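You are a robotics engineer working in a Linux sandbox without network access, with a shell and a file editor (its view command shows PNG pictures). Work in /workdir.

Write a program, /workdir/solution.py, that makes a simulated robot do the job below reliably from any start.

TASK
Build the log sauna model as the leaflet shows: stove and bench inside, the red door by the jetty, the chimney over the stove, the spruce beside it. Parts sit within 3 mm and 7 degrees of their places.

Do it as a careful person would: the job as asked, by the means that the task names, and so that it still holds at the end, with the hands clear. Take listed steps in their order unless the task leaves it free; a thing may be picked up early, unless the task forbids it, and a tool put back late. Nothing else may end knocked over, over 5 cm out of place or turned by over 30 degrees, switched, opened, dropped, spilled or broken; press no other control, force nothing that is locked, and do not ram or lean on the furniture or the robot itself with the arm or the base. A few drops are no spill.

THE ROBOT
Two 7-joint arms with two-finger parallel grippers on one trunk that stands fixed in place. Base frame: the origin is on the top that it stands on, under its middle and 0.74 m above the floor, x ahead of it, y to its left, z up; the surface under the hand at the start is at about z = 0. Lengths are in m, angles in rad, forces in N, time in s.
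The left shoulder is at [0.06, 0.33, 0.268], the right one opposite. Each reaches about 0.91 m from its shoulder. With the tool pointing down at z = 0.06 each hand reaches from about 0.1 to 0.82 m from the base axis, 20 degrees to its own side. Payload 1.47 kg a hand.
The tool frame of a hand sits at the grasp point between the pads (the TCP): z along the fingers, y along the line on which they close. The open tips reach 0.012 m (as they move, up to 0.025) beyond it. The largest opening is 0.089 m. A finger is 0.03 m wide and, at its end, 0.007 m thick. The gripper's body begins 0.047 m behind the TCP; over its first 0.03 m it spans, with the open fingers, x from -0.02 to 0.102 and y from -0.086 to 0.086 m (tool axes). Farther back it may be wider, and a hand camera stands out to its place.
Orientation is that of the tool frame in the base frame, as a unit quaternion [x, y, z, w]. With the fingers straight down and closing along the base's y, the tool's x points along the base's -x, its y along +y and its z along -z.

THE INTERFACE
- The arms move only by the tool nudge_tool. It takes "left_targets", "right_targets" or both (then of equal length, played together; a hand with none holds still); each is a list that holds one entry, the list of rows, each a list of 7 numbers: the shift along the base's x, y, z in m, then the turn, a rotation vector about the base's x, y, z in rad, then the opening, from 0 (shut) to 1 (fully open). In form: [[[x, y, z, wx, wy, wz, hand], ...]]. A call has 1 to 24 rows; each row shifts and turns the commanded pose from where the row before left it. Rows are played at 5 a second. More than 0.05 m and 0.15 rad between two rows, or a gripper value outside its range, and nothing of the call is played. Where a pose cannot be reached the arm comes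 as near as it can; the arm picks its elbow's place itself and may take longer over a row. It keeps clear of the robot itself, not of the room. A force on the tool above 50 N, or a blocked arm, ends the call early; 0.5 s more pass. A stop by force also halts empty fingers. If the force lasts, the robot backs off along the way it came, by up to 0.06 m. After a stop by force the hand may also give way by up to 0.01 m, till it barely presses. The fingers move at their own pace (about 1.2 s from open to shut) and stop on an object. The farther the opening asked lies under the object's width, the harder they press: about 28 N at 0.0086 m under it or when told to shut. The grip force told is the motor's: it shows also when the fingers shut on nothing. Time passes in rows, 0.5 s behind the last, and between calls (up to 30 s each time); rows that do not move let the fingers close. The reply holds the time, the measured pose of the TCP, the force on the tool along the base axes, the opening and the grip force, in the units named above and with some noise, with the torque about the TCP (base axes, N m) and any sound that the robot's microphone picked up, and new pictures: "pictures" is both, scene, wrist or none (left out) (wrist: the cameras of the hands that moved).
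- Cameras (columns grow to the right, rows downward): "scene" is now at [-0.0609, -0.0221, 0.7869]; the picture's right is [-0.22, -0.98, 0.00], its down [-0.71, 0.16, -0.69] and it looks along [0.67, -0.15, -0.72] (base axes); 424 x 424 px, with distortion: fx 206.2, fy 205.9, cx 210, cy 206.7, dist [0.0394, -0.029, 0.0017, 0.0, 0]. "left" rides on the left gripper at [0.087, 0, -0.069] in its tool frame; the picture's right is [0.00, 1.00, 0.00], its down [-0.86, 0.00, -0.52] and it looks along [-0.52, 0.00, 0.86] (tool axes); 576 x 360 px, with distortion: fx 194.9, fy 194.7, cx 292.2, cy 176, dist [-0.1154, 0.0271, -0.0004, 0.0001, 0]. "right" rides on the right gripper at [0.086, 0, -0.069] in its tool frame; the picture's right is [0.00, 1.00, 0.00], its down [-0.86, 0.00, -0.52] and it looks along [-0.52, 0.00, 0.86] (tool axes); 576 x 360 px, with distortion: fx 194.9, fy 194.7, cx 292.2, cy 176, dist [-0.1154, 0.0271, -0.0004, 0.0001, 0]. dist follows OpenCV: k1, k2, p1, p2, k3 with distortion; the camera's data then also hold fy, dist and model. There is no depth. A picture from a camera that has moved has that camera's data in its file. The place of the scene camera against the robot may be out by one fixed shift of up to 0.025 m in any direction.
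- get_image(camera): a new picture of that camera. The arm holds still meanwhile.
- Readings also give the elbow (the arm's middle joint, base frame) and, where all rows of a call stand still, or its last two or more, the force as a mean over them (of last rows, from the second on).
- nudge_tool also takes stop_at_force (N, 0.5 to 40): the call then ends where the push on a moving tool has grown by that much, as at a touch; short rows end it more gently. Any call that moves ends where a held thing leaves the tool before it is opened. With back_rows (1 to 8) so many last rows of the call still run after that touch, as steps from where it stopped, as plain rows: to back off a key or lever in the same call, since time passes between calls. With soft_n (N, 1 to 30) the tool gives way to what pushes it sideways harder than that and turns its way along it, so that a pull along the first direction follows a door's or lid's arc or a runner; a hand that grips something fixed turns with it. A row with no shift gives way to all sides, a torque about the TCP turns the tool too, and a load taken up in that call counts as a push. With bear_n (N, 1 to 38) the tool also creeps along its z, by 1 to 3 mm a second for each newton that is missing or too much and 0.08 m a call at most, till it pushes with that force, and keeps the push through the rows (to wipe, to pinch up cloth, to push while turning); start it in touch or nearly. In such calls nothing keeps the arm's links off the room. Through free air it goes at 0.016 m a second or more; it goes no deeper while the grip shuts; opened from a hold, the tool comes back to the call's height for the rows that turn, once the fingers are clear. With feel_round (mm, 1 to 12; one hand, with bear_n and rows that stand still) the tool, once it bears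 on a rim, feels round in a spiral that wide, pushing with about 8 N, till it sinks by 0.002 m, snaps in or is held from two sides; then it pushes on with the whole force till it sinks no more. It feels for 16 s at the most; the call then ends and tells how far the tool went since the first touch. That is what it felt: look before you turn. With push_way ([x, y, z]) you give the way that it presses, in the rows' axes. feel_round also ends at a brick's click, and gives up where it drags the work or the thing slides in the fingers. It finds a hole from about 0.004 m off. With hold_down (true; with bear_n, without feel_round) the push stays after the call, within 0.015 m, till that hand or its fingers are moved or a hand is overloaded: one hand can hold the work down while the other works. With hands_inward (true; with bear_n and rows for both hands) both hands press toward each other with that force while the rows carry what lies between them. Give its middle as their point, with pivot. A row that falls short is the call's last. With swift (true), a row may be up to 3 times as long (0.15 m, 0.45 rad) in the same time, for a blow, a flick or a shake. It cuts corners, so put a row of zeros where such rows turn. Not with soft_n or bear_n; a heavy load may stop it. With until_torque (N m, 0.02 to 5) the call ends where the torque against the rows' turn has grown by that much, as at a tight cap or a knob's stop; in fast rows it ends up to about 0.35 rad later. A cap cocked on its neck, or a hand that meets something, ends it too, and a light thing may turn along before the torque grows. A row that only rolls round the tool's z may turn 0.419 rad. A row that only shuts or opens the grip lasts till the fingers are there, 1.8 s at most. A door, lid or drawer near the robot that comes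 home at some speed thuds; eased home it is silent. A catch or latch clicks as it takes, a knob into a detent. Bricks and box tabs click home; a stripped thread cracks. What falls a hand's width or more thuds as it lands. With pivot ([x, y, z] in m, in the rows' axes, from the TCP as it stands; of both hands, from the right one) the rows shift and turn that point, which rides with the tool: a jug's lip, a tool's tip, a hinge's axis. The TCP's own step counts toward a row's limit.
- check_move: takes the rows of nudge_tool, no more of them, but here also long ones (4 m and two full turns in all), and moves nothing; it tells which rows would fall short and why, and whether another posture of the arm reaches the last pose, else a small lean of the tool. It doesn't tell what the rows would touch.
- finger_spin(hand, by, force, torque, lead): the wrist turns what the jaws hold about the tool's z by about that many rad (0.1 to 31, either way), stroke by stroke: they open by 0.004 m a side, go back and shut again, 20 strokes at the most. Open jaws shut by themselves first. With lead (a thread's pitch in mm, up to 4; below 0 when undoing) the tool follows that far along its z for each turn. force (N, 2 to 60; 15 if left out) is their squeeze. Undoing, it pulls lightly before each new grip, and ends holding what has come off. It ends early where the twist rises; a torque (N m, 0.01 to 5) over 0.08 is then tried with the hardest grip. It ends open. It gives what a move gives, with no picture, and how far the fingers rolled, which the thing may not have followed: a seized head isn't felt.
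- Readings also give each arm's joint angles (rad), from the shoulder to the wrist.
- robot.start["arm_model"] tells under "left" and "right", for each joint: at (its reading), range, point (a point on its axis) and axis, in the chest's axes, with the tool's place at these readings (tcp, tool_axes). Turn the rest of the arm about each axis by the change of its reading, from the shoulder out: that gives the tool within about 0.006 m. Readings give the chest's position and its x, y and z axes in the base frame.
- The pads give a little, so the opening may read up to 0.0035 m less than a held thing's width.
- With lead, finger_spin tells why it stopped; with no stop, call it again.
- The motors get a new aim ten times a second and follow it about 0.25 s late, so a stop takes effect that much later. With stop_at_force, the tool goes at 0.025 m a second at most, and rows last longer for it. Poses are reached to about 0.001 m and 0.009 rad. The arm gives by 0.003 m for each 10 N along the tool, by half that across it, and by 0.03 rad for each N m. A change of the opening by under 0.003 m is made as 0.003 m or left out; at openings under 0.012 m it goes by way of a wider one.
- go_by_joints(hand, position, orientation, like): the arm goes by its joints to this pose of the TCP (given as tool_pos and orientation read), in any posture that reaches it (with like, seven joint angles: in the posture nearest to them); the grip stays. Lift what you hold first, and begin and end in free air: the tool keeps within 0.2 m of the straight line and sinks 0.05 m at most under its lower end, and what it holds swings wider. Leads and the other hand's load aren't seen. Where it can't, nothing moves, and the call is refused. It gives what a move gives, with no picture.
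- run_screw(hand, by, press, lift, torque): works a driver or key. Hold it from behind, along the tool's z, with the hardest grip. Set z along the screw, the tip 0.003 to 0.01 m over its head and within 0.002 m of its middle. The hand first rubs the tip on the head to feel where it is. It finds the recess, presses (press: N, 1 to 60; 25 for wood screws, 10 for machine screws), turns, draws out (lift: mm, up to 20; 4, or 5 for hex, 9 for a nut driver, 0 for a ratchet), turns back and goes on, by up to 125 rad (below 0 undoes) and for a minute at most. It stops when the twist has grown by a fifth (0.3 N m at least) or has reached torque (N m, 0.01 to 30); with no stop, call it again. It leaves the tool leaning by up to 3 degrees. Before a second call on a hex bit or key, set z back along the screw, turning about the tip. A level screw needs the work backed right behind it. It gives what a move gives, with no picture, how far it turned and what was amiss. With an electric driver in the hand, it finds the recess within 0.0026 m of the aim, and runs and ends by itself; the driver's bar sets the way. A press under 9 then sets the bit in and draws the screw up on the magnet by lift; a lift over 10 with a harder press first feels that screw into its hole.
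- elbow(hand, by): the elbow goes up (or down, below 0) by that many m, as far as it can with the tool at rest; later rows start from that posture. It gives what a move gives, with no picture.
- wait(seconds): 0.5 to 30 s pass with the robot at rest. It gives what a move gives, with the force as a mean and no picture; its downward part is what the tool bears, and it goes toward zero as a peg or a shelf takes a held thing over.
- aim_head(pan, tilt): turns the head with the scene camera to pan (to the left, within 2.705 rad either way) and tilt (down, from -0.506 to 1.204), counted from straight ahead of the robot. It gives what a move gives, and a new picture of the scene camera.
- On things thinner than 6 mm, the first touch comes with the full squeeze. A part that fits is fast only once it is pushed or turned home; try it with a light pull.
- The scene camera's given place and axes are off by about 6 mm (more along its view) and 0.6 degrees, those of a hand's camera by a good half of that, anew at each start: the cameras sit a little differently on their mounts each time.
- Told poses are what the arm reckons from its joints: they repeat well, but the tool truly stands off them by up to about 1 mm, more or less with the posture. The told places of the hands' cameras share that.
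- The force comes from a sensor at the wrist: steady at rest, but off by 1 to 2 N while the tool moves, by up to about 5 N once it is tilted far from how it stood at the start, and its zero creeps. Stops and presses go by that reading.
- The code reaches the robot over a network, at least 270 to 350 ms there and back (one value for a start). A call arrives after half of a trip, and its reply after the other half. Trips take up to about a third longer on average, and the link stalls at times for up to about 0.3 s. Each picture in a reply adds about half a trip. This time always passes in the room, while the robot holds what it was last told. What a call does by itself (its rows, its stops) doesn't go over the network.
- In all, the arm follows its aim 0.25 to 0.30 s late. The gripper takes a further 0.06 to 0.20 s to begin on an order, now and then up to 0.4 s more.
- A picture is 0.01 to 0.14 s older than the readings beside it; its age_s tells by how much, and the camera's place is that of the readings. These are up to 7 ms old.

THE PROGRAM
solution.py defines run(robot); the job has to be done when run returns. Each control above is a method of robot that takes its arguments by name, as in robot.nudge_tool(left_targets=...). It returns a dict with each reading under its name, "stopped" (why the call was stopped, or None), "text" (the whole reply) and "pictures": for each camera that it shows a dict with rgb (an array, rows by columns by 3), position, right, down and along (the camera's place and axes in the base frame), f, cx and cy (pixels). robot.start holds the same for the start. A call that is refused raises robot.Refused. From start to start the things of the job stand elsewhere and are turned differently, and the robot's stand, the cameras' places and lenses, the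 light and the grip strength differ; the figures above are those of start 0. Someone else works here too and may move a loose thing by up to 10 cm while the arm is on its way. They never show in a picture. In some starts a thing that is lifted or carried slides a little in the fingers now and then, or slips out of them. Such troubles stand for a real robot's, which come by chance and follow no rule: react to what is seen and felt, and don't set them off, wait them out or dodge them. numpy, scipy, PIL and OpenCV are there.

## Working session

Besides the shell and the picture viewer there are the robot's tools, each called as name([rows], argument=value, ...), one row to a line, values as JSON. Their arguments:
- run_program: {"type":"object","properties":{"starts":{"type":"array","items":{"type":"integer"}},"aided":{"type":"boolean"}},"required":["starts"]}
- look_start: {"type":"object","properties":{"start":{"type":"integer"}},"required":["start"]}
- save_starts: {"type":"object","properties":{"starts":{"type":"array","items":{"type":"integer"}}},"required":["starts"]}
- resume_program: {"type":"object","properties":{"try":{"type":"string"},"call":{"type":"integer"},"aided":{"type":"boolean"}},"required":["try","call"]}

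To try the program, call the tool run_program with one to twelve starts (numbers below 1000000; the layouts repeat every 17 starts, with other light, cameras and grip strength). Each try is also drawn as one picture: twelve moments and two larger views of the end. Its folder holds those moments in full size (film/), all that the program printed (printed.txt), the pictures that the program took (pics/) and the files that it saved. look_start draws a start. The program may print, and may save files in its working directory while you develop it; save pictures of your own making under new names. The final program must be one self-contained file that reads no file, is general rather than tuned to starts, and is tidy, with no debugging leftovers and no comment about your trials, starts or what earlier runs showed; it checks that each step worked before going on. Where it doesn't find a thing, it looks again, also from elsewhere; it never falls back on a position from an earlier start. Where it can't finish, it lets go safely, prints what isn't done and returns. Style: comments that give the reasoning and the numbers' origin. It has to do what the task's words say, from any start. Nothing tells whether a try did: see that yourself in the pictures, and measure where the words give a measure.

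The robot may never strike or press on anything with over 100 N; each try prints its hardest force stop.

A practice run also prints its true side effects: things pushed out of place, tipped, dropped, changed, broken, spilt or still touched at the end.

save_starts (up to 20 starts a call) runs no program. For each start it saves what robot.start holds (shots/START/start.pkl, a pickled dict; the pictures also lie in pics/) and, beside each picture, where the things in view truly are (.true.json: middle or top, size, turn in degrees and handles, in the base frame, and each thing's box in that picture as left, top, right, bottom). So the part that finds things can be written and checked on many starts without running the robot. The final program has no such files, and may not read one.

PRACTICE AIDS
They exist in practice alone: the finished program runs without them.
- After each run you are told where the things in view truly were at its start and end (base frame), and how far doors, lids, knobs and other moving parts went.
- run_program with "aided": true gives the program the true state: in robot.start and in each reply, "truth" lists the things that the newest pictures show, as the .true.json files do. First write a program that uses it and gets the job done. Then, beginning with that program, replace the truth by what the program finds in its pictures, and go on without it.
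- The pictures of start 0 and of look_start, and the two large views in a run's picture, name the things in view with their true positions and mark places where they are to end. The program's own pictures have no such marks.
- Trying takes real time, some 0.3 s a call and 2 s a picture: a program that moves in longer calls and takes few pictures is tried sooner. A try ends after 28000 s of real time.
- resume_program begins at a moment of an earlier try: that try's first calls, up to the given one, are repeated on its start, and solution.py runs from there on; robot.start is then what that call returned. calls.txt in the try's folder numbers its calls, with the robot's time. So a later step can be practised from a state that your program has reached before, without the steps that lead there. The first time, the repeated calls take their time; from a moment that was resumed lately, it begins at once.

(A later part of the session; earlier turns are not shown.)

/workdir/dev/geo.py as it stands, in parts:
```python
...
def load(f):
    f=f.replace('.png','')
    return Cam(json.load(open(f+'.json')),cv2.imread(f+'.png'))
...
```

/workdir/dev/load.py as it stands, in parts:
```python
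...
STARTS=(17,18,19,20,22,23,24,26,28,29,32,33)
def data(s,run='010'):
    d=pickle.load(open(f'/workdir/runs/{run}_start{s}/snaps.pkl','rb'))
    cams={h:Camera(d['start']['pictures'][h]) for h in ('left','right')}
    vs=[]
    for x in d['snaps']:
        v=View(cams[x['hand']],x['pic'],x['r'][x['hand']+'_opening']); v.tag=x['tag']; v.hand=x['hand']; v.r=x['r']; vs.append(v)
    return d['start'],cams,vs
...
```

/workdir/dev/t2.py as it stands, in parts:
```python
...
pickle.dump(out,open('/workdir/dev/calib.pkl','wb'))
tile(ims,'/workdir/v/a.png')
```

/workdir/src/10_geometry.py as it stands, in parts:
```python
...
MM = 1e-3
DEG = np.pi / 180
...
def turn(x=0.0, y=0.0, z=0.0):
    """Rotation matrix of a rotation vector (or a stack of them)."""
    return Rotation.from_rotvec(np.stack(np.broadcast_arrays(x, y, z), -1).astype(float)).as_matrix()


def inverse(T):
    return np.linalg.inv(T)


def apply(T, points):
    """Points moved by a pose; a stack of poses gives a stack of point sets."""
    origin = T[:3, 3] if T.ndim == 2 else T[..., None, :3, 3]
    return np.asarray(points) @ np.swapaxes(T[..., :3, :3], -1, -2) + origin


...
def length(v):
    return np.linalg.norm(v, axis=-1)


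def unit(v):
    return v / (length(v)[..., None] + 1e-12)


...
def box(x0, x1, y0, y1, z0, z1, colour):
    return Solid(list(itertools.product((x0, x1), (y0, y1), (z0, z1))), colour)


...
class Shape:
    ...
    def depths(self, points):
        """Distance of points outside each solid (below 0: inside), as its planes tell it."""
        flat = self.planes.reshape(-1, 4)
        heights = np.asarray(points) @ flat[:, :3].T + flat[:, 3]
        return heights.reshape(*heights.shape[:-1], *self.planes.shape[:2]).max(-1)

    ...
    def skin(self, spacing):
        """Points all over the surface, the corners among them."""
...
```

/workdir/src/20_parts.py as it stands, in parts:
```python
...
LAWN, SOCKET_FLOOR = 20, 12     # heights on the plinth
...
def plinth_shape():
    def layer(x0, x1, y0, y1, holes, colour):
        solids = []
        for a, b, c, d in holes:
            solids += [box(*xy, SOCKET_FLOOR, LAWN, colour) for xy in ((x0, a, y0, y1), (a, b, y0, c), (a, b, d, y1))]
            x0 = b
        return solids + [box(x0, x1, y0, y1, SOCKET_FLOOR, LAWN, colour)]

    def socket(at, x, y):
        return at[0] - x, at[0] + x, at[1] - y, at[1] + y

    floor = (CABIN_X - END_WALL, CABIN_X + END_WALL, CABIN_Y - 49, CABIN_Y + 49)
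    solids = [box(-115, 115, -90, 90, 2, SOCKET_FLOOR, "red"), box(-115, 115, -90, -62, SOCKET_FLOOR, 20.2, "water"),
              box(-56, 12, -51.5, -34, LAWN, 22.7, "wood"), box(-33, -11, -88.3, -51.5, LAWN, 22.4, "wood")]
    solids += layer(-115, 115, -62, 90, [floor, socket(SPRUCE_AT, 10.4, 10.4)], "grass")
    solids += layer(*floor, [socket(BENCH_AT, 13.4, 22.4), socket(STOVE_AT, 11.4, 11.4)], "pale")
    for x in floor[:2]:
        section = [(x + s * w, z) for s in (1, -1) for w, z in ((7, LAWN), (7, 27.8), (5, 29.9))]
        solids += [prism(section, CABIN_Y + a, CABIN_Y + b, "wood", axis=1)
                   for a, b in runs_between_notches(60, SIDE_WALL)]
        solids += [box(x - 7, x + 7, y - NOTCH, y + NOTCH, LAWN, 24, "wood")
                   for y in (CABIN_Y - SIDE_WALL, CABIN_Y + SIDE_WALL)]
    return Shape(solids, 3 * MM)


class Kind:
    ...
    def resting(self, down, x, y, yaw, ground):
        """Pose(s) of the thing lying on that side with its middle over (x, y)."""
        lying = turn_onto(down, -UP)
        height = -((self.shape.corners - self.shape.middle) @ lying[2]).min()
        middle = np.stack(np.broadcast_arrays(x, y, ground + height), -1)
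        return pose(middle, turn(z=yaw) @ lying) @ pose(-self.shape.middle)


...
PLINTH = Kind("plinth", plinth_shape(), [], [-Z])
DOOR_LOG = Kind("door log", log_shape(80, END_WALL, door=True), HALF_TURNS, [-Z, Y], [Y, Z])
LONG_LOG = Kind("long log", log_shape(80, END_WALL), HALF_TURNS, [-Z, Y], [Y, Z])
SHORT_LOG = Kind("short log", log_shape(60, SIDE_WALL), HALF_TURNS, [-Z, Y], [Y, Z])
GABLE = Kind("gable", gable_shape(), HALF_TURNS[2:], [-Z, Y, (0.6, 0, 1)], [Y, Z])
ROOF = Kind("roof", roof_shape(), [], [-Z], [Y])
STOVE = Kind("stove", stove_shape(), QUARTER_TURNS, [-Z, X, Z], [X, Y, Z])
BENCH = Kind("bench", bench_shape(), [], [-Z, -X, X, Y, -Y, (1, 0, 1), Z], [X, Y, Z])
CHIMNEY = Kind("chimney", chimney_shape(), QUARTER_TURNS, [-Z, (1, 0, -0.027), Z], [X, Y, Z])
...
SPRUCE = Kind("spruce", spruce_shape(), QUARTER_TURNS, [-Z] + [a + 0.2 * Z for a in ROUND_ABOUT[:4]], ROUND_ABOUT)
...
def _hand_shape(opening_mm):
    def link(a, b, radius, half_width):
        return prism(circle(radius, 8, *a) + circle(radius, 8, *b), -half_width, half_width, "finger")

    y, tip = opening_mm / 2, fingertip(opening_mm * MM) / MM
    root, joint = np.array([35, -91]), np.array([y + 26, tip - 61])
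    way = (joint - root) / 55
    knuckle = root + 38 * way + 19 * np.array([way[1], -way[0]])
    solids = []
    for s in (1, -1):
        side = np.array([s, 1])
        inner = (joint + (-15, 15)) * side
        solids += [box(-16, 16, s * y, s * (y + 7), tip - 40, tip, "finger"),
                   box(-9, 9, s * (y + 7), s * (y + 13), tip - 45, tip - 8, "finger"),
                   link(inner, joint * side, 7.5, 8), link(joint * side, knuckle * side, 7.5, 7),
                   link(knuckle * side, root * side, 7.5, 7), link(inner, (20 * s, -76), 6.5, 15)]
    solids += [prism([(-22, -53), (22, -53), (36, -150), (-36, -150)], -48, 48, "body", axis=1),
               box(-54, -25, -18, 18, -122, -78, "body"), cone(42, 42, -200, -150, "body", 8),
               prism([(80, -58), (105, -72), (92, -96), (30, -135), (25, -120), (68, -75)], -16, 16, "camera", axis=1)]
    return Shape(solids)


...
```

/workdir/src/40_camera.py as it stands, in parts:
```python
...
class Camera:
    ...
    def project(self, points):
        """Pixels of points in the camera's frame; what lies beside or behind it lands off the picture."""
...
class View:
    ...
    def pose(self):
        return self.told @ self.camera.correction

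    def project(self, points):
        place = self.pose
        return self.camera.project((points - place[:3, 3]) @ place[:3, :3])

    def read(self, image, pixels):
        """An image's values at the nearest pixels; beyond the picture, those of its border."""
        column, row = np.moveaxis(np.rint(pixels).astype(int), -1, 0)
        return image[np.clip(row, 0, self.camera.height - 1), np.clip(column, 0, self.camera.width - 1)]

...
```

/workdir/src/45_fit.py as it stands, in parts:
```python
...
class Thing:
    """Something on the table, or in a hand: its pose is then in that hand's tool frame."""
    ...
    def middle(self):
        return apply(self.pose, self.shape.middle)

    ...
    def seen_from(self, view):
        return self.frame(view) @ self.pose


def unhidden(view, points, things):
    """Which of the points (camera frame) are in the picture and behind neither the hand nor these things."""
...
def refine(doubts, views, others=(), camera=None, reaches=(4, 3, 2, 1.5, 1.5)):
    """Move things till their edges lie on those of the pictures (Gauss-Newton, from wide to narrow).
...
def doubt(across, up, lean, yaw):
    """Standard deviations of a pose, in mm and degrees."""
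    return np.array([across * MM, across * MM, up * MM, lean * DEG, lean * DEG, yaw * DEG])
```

```bash
cd /workdir
python3 - <<'E'
s=open('src/20_parts.py').read()
s=s.replace('''              box(-56, 12, -51.5, -34, LAWN, 22.7, "wood"), box(-33, -11, -88.3, -51.5, LAWN, 22.4, "wood")]''','''              box(-56, 12, -51.5, -34, LAWN, 22.7, "wood"), box(-33, -11, -88.3, -51.5, LAWN, 22.4, "wood"),
              box(-50, 50, -50, 50, -0.6, 2, "red")]''')
s=s.replace('''box(-9, 9, s * (y + 7), s * (y + 13), tip - 45, tip - 8, "finger")''','''box(-8, 8, s * (y + 7), s * (y + 14), tip - 45, tip - 11, "finger")''')
open('src/20_parts.py','w').write(s)
E
cat >> dev/load.py <<'E'
NAMES={'sauna plinth':PLINTH,'door log':DOOR_LOG,'long log':LONG_LOG,'short log':SHORT_LOG,'model gable':GABLE,'model roof':ROOF,'model stove':STOVE,'model sauna bench':BENCH,'model chimney':CHIMNEY,'model spruce':SPRUCE}
def calibrated(s):
    st,cams,vs=data(s)
    t=[t for t in st['truth'] if 'plinth' in t['name']][0]
    P=Thing(PLINTH,PLINTH.resting(-Z,*t['centre'][:2],t['yaw']*DEG,0)); f=f'/workdir/dev/cal{s}.pkl'
    if os.path.exists(f): P.pose,c=pickle.load(open(f,'rb'))
    else:
        c={}
        for h in ('left','right'):
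            V=[v for v in vs if v.hand==h and length(v.pose[:3,3]-P.middle)<0.42]
            if not any(v.tag=='plinth' for v in V): continue
            refine({P:doubt(10,0.001,0.01,3)},V,camera=cams[h],reaches=(12,10,8,6,4))
            refine({P:doubt(10,0.001,0.01,3)},V,camera=cams[h],reaches=(4,3,3,2,2,1.5,1.5)); c[h]=cams[h].correction
        pickle.dump((P.pose,c),open(f,'wb'))
    for h in c: cams[h].correction=c[h]
    return st,cams,[v for v in vs if v.hand in c],P
def true_things(st):
    out=[]
    for t in st['truth']:
        if t.get('tilt') or 'plinth' in t['name']: continue
        k=NAMES[t['name']]; g=0.009 if t['foot_top_z'][0]>0.004 else 0
        out.append(Thing(k,k.resting(-Z,*t['centre'][:2],t['yaw']*DEG,g)))
    return out
E
cat > dev/t4.py <<'E'
exec(open('/workdir/dev/load.py').read())
from collections import defaultdict
S=defaultdict(list)
for s in STARTS:
    st,cams,vs,P=calibrated(s)
    th=true_things(st); V=[v for v in vs if v.tag!='high']
    p0=[t.pose for t in th]
    r=refine({t:doubt(3,2,1,3) for t in th},V,[P])
    print(s,' '.join(f"{t.kind.name[:2]}{np.round((t.pose[2,3]-p[2,3])*1000,1)}/{r[t]:.2f}" for t,p in zip(th,p0)))
    for h in cams:
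        hv=[v for v in vs if v.hand==h]
        if not hv: continue
        px=hv[0].rgb.reshape(-1,3); m=px.min(1); white=np.median(px[m>np.percentile(m,75)],0); print('   ',h,white)
        for v in V:
            if v.hand!=h: continue
            img=cv2.GaussianBlur(v.rgb,(0,0),0.7)
            for t in th+[P]:
                p=t.shape.skin(3*MM); T=t.seen_from(v); eye=inverse(T)[:3,3]
                q=apply(T,p+0.3*MM*unit(eye-p)); ok=unhidden(v,q,th+[P])&(length(q)<0.36)
                col=t.shape.colours[t.shape.depths(p-0.05*MM*unit(eye-p)).argmin(1)]
                c=v.read(img,v.camera.project(q))/white
                for k in set(col[ok]): S[t.kind.name,k].append((s,c[ok&(col==k)]))
pickle.dump(dict(S),open('/workdir/dev/colours.pkl','wb'))
for k in sorted(S):
    c=np.log(np.vstack([x for _,x in S[k]])+0.03); f=np.c_[c[:,0]-c[:,1],c[:,1]-c[:,2],c.mean(1)]
    print(k,len(c),*[np.percentile(f[:,i],[15,50,85]).round(2) for i in range(3)])
E
python3 dev/t4.py
```

```text
17 st-0.6/0.89 be-0.1/0.94 do-0.8/0.85 lo-0.5/0.95 sh-0.6/0.87 sh-0.6/0.84 do-0.7/0.79 lo-1.4/0.85 sh-0.6/0.89 sh-0.5/0.84 do-1.3/0.84 lo-0.9/0.87 ga-0.6/0.93 ga-1.2/0.93
    left [174. 176. 174.]
    right [170. 172. 168.]
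18 do-0.2/0.85 lo-0.3/0.93 sh-0.5/0.95 sh-0.3/0.89 do-0.2/0.86 lo-0.1/0.93 sh-0.2/0.88 sh-0.2/0.90 do-0.1/0.89 lo-0.1/0.96 ga-0.3/0.96 ga-0.3/0.94 ch0.5/0.92
    right [198. 206. 210.]
19 be0.1/0.96 do-0.6/0.84 lo-0.7/0.95 sh-0.4/0.87 sh-0.4/0.91 do-0.7/0.86 lo-0.7/0.91 sh-0.2/0.90 sh-0.2/0.93 do-0.8/0.77 lo-0.7/0.93 ga-0.2/0.95 ga-0.2/0.93 ch-0.3/0.93
    right [175. 178. 173.]
20 be-0.3/0.92 do-0.4/0.81 lo0.0/0.84 sh-0.1/0.82 sh-0.1/0.83 do0.4/0.75 lo0.1/0.76 sh-0.2/0.86 sh-0.5/0.81 do-0.1/0.82 lo-0.2/0.89 ga-1.3/0.93 ga-1.4/0.92
    left [186. 180. 173.]
    right [175. 180. 178.]
22 st-0.4/0.79 be-0.3/0.84 do-1.2/0.81 lo-0.9/0.88 sh-0.4/0.80 sh-0.5/0.82 do-0.6/0.78 lo-0.5/0.75 sh-0.3/0.84 sh-0.9/0.78 do-0.7/0.77 lo-0.7/0.83 ga-0.9/0.85 ga-0.7/0.86 ro-0.1/0.74
    left [171. 169. 165.]
    right [133. 138. 136.]
23 st-0.8/0.83 be-1.0/0.98 do-0.4/0.71 lo-0.3/0.92 sh-0.8/0.82 sh-0.6/0.80 do-0.5/0.83 lo-0.1/0.88 sh-0.6/0.88 sh-0.3/0.87 do0.2/0.83 lo0.3/0.93 ga-0.4/0.93 ga0.1/0.95
    right [188. 189. 180.]
24 st-0.3/0.67 lo-0.5/0.85 sh-0.9/0.76 do-0.3/0.79 lo-0.3/0.82 sh-0.8/0.75 sh-0.7/0.75 do-0.2/0.81 lo-0.6/0.86 ga-0.2/0.70 ga0.6/0.74
    left [184. 181. 179.]
    right [188. 182. 179.]
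26 st0.2/0.92 be0.1/0.96 do-0.4/0.83 lo-0.2/0.92 sh-0.2/0.81 do0.1/0.87 lo-0.6/0.90 sh-0.3/0.87 sh-0.2/0.88 do-0.4/0.90 lo-0.4/0.95 ga-0.4/0.94 ga-0.4/0.94 ro-0.0/0.94
    right [167. 171. 163.]
28 st-0.0/0.88 be-0.1/0.92 lo-0.5/0.96 sh-0.4/0.89 sh-0.2/0.87 do-0.5/0.83 lo-0.5/0.91 sh-0.2/0.87 sh-0.2/0.91 do-0.3/0.90 lo-0.2/0.94 ga-0.2/0.93 ga0.0/0.94 ro-0.3/0.92
    right [173. 173. 168.]
29 be-0.2/0.96 do-0.3/0.89 lo-0.3/0.92 sh-0.3/0.88 do-0.3/0.87 lo-0.4/0.91 sh-0.3/0.87 sh-0.4/0.92 do-0.4/0.89 lo-0.4/0.96 ga-0.5/0.95 ch0.2/0.95
    right [168. 173. 173.]
32 st-0.0/0.88 lo-0.7/0.95 sh-0.7/0.86 sh-0.5/0.88 do-0.7/0.84 lo-0.6/0.87 sh-0.2/0.87 sh-0.1/0.87 do-0.6/0.84 lo-0.5/0.93 ga-0.2/0.91 ga-0.2/0.91
    right [187. 183. 181.]
33 be-0.8/0.93 do-0.6/0.77 lo-0.4/0.91 sh-0.5/0.85 do-0.3/0.79 lo-0.3/0.80 sh-0.3/0.84 sh-0.3/0.83 do-0.5/0.76 lo-0.2/0.83 ga-0.5/0.84 ch0.3/0.87 sp-1.8/0.74
    right [155. 159. 156.]
('bench', np.str_('pale')) 7574 [0.11 0.14 0.16] [0.16 0.23 0.28] [-0.61 -0.35 -0.07]
('chimney', np.str_('brick')) 1931 [0.26 0.56 0.66] [0.06 0.2  0.27] [-1.45 -1.19 -0.97]
('chimney', np.str_('iron')) 312 [0.01 0.02 0.03] [-0.    0.01  0.02] [-0.7  -0.47 -0.34]
('chimney', np.str_('stone')) 140 [0.01 0.03 0.14] [0.01 0.02 0.08] [-0.68 -0.33 -0.15]
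('door log', np.str_('red')) 9185 [0.31 0.46 0.61] [-0.06 -0.    0.19] [-1.57 -1.08 -0.77]
('door log', np.str_('wood')) 60114 [0.2  0.25 0.29] [0.24 0.37 0.44] [-1.06 -0.66 -0.21]
('gable', np.str_('glass')) 353 [0.19 0.26 0.32] [0.2  0.34 0.46] [-1.36 -1.13 -0.89]
('gable', np.str_('wood')) 46236 [0.21 0.27 0.34] [0.26 0.41 0.53] [-1.32 -0.66 -0.3 ]
('long log', np.str_('wood')) 75341 [0.19 0.24 0.29] [0.24 0.38 0.47] [-1.16 -0.72 -0.21]
('plinth', np.str_('grass')) 170379 [-0.21 -0.18 -0.1 ] [0.3  0.4  0.45] [-0.79 -0.66 -0.54]
('plinth', np.str_('pale')) 92688 [0.12 0.14 0.17] [0.21 0.23 0.25] [-0.34 -0.08  0.02]
('plinth', np.str_('red')) 24543 [0.04 0.45 0.57] [-0.09 -0.04  0.14] [-1.14 -0.94 -0.69]
('plinth', np.str_('water')) 53980 [-0.36 -0.31 -0.14] [-0.19 -0.17 -0.08] [-0.43 -0.3  -0.09]
('plinth', np.str_('wood')) 66496 [0.15 0.24 0.28] [0.37 0.41 0.47] [-0.65 -0.4  -0.24]
('roof', np.str_('slate')) 37995 [-0.01 -0.    0.01] [-0.06 -0.04 -0.03] [-1.12 -0.97 -0.85]
('short log', np.str_('wood')) 98042 [0.19 0.25 0.29] [0.25 0.36 0.44] [-0.96 -0.62 -0.23]
('spruce', np.str_('fir')) 974 [-0.37 -0.25 -0.09] [0.1  0.25 0.34] [-1.39 -1.1  -0.59]
('spruce', np.str_('grass')) 93 [-0.18 -0.11 -0.05] [0.05 0.15 0.28] [-1.61 -1.4  -1.23]
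('stove', np.str_('iron')) 3987 [-0.01  0.    0.02] [-0.03 -0.01  0.01] [-1.45 -1.05 -0.67]
('stove', np.str_('stone')) 876 [0.01 0.02 0.03] [-0.    0.01  0.02] [-0.68 -0.54 -0.39]
```

```bash
cd /workdir
cat > dev/t5.py <<'E'
exec(open('/workdir/dev/load.py').read())
def ortho(vs,P):
    acc=0;W=0
    for v in vs:
        uv=v.project(P); d=length(P-v.pose[:3,3]); w=v.read(v.open_pixels,uv)/d**10
        acc=acc+cv2.remap(v.rgb,uv.astype('f4'),None,cv2.INTER_CUBIC)*w[...,None];W=W+w
    return np.clip(acc/(W[...,None]+1e-9)*1.25,0,255).astype('u1')[...,::-1].copy()
ims=[]
for s in (17,29):
    st,cams,vs,P=calibrated(s)
    y0=round(P.middle[1],1)
    x,y=np.meshgrid(0.8-np.arange(550)*MM,y0+0.45-np.arange(1000)*MM,indexing='ij')
    im=ortho([v for v in vs],np.dstack([x,y,0*x+0.009]))
    for k in range(0,1000,100): cv2.putText(im,f'{y0+0.45-k*MM:.2f}',(k,545),0,0.4,(0,255,255)); im[530:,k]=255
    ims.append(im)
st,cams,vs,P=calibrated(17)
BL,BR=np.array([0.340,-0.384,0]),np.array([0.300,0.034,0]); u=unit(BR-BL); n=np.cross(u,Z); up=Z*np.cos(30*DEG)-n*np.sin(30*DEG)
a,b=np.meshgrid((np.arange(920)/2-230)*MM,(320-np.arange(680)/2)*MM)
G=(BL+BR)/2+a[...,None]*u+b[...,None]*up
L=[ortho([v for v in vs if v.tag==t],G) for t in ('high','plinth')]
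cv2.imwrite('/workdir/v/a.png',np.vstack(ims)); cv2.imwrite('/workdir/v/b.png',np.hstack(L))
E
python3 dev/t5.py
```

```text
(no output)
```

View /workdir/v/a.png

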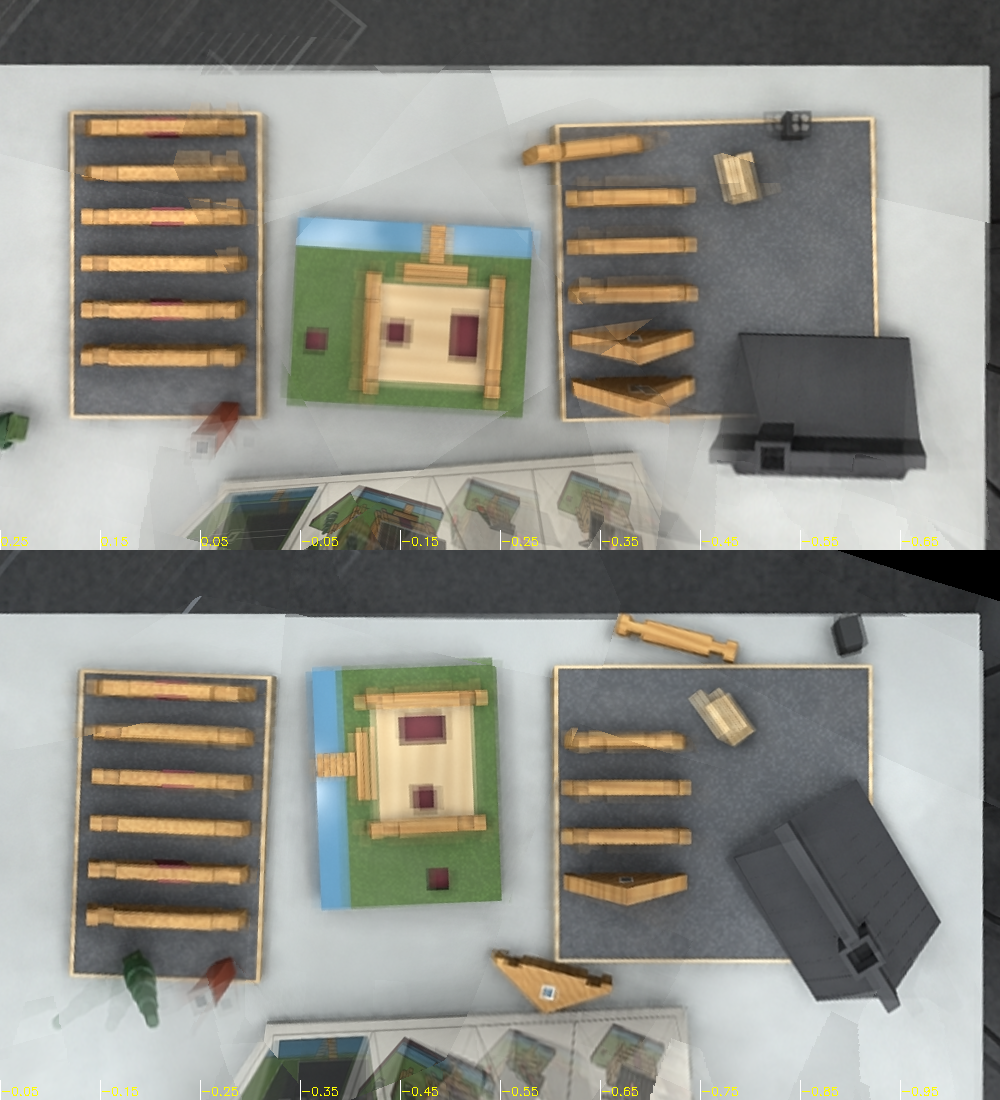

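View /workdir/v/b.png

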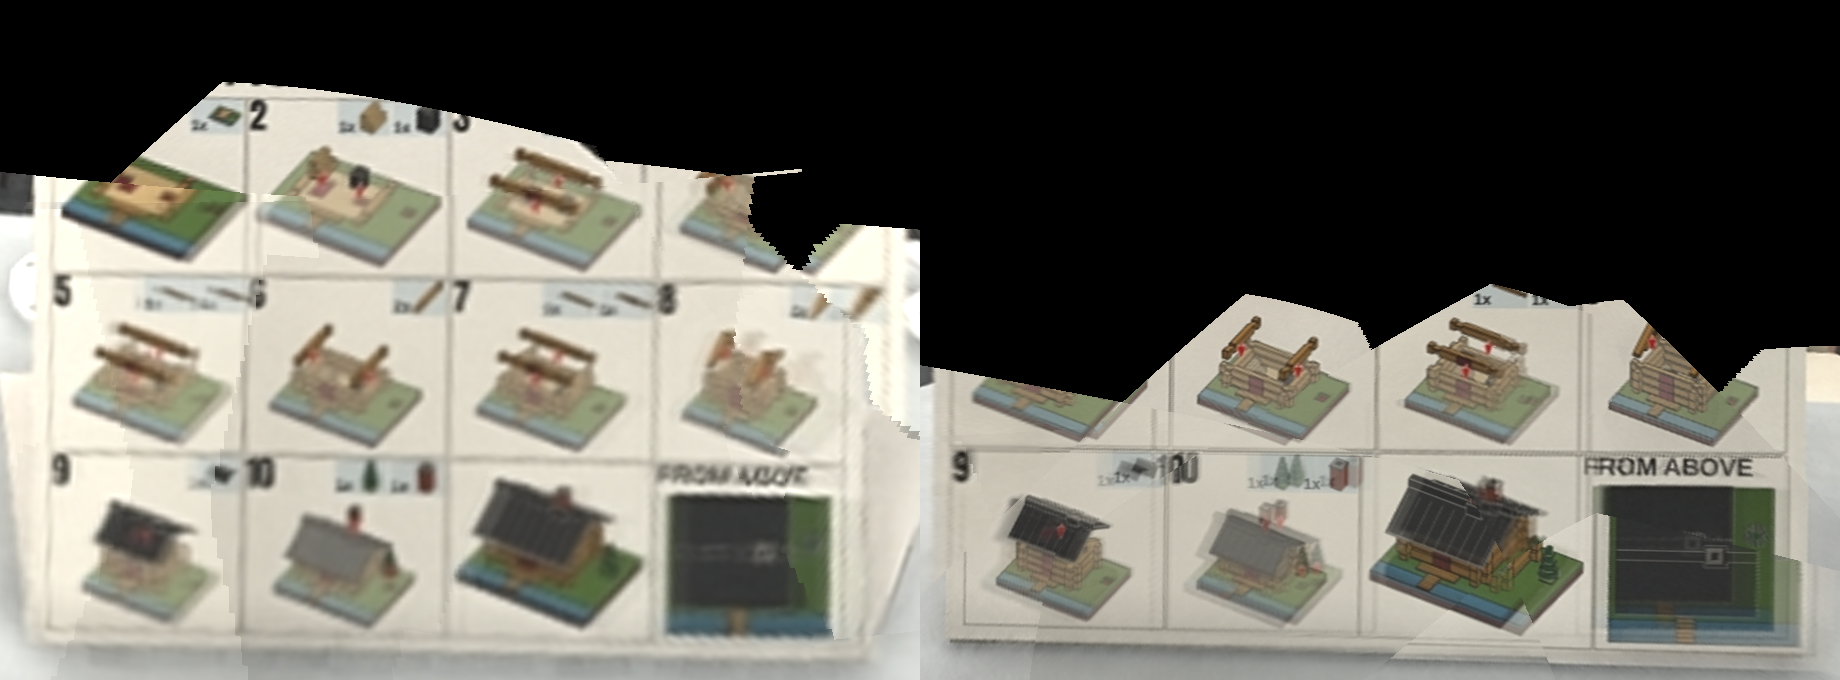

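```bash
cd /workdir && cat > dev/t6.py <<'E'
exec(open('/workdir/dev/load.py').read())
from scipy.optimize import minimize
def plane(x,a,b):
    T=pose([x[0],y0,0],turn(z=x[1])@turn(y=-x[2]))
    return apply(T,np.dstack([0*a,a,b]).reshape(-1,3)).reshape(*a.shape,3)
def warp(v,P):
    uv=v.project(P); return cv2.remap(v.rgb,uv.astype('f4'),None,cv2.INTER_CUBIC),v.read(v.open_pixels,uv)&(length(P-v.pose[:3,3])<0.45)
out=[]
for s,y0 in ((17,-0.175),(29,-0.51)):
    st,cams,vs,P=calibrated(s)
    a,b=np.meshgrid(np.arange(-190,190,2)*MM,np.arange(20,270,2)*MM)
    def cost(x):
        I=[];M=[]
        for v in vs:
            im,m=warp(v,plane(x,a,b)); g=np.log(im.mean(2).clip(1)+10); g=cv2.GaussianBlur(g,(0,0),1)-cv2.GaussianBlur(g,(0,0),6)
            I.append(g);M.append(cv2.erode(m.astype('u1'),np.ones((9,9)))>0)
        I=np.array(I);M=np.array(M); n=M.sum(0); mean=(I*M).sum(0)/np.maximum(n,1)
        return (((I-mean)**2*M).sum(0)[n>1]).sum()/((I**2*M).sum(0)[n>1]).sum()
    best=min([(cost([x,w,0.52]),x,w) for x in np.arange(0.3,0.35,0.005) for w in (0,0.03,0.06,0.09)])
    r=minimize(lambda z:cost(z*[.01,.03,.03]+[best[1],best[2],0.52]),np.zeros(3),method='Nelder-Mead',options=dict(initial_simplex=np.r_[[np.zeros(3)],0.5*np.eye(3)],xatol=.02,fatol=1e-4))
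    x=r.x*[.01,.03,.03]+[best[1],best[2],0.52]; print(s,x,x[2]/DEG,r.fun)
    a,b=np.meshgrid((np.arange(940)/2-235)*MM,(320-np.arange(680)/2)*MM); G=plane(x,a,b)
    acc=0;W=0
    for v in vs:
        im,m=warp(v,G); w=m/length(G-v.pose[:3,3])**8; acc=acc+im*w[...,None];W=W+w
    im=np.clip(acc/(W[...,None]+1e-9)*1.25,0,255).astype('u1')[...,::-1].copy()
    for k in range(-200,201,50): cv2.putText(im,str(k),(2*(k+235),675),0,0.4,(0,0,255)); im[660:,2*(k+235)]=(0,0,255)
    for k in range(0,301,50): cv2.putText(im,str(k),(0,2*(320-k)),0,0.4,(0,0,255)); im[2*(320-k),:15]=(0,0,255)
    out.append(im)
cv2.imwrite('/workdir/v/b.png',np.hstack(out))
E
python3 dev/t6.py; python3 - <<'E'
import pickle,cv2,numpy as np
ims=[]
for s,roi in ((7,(100,400,100,400)),(0,(200,340,120,280)),(15,(200,360,200,400))):
    d=pickle.load(open(f'/workdir/shots/{s}/start.pkl','rb'))
    im=d['pictures']['scene']['rgb'][roi[0]:roi[1],roi[2]:roi[3],::-1]; f=560/im.shape[0]
    ims.append(cv2.resize(im,(int(im.shape[1]*f),560),interpolation=cv2.INTER_CUBIC))
cv2.imwrite('/workdir/v/a.png',np.hstack(ims))
E
```

```text
17 [0.331 0.073 0.522] 29.918448222281317 0.07652778695995
29 [0.332 0.046 0.524] 30.030900102126388 0.030835236477854546
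```

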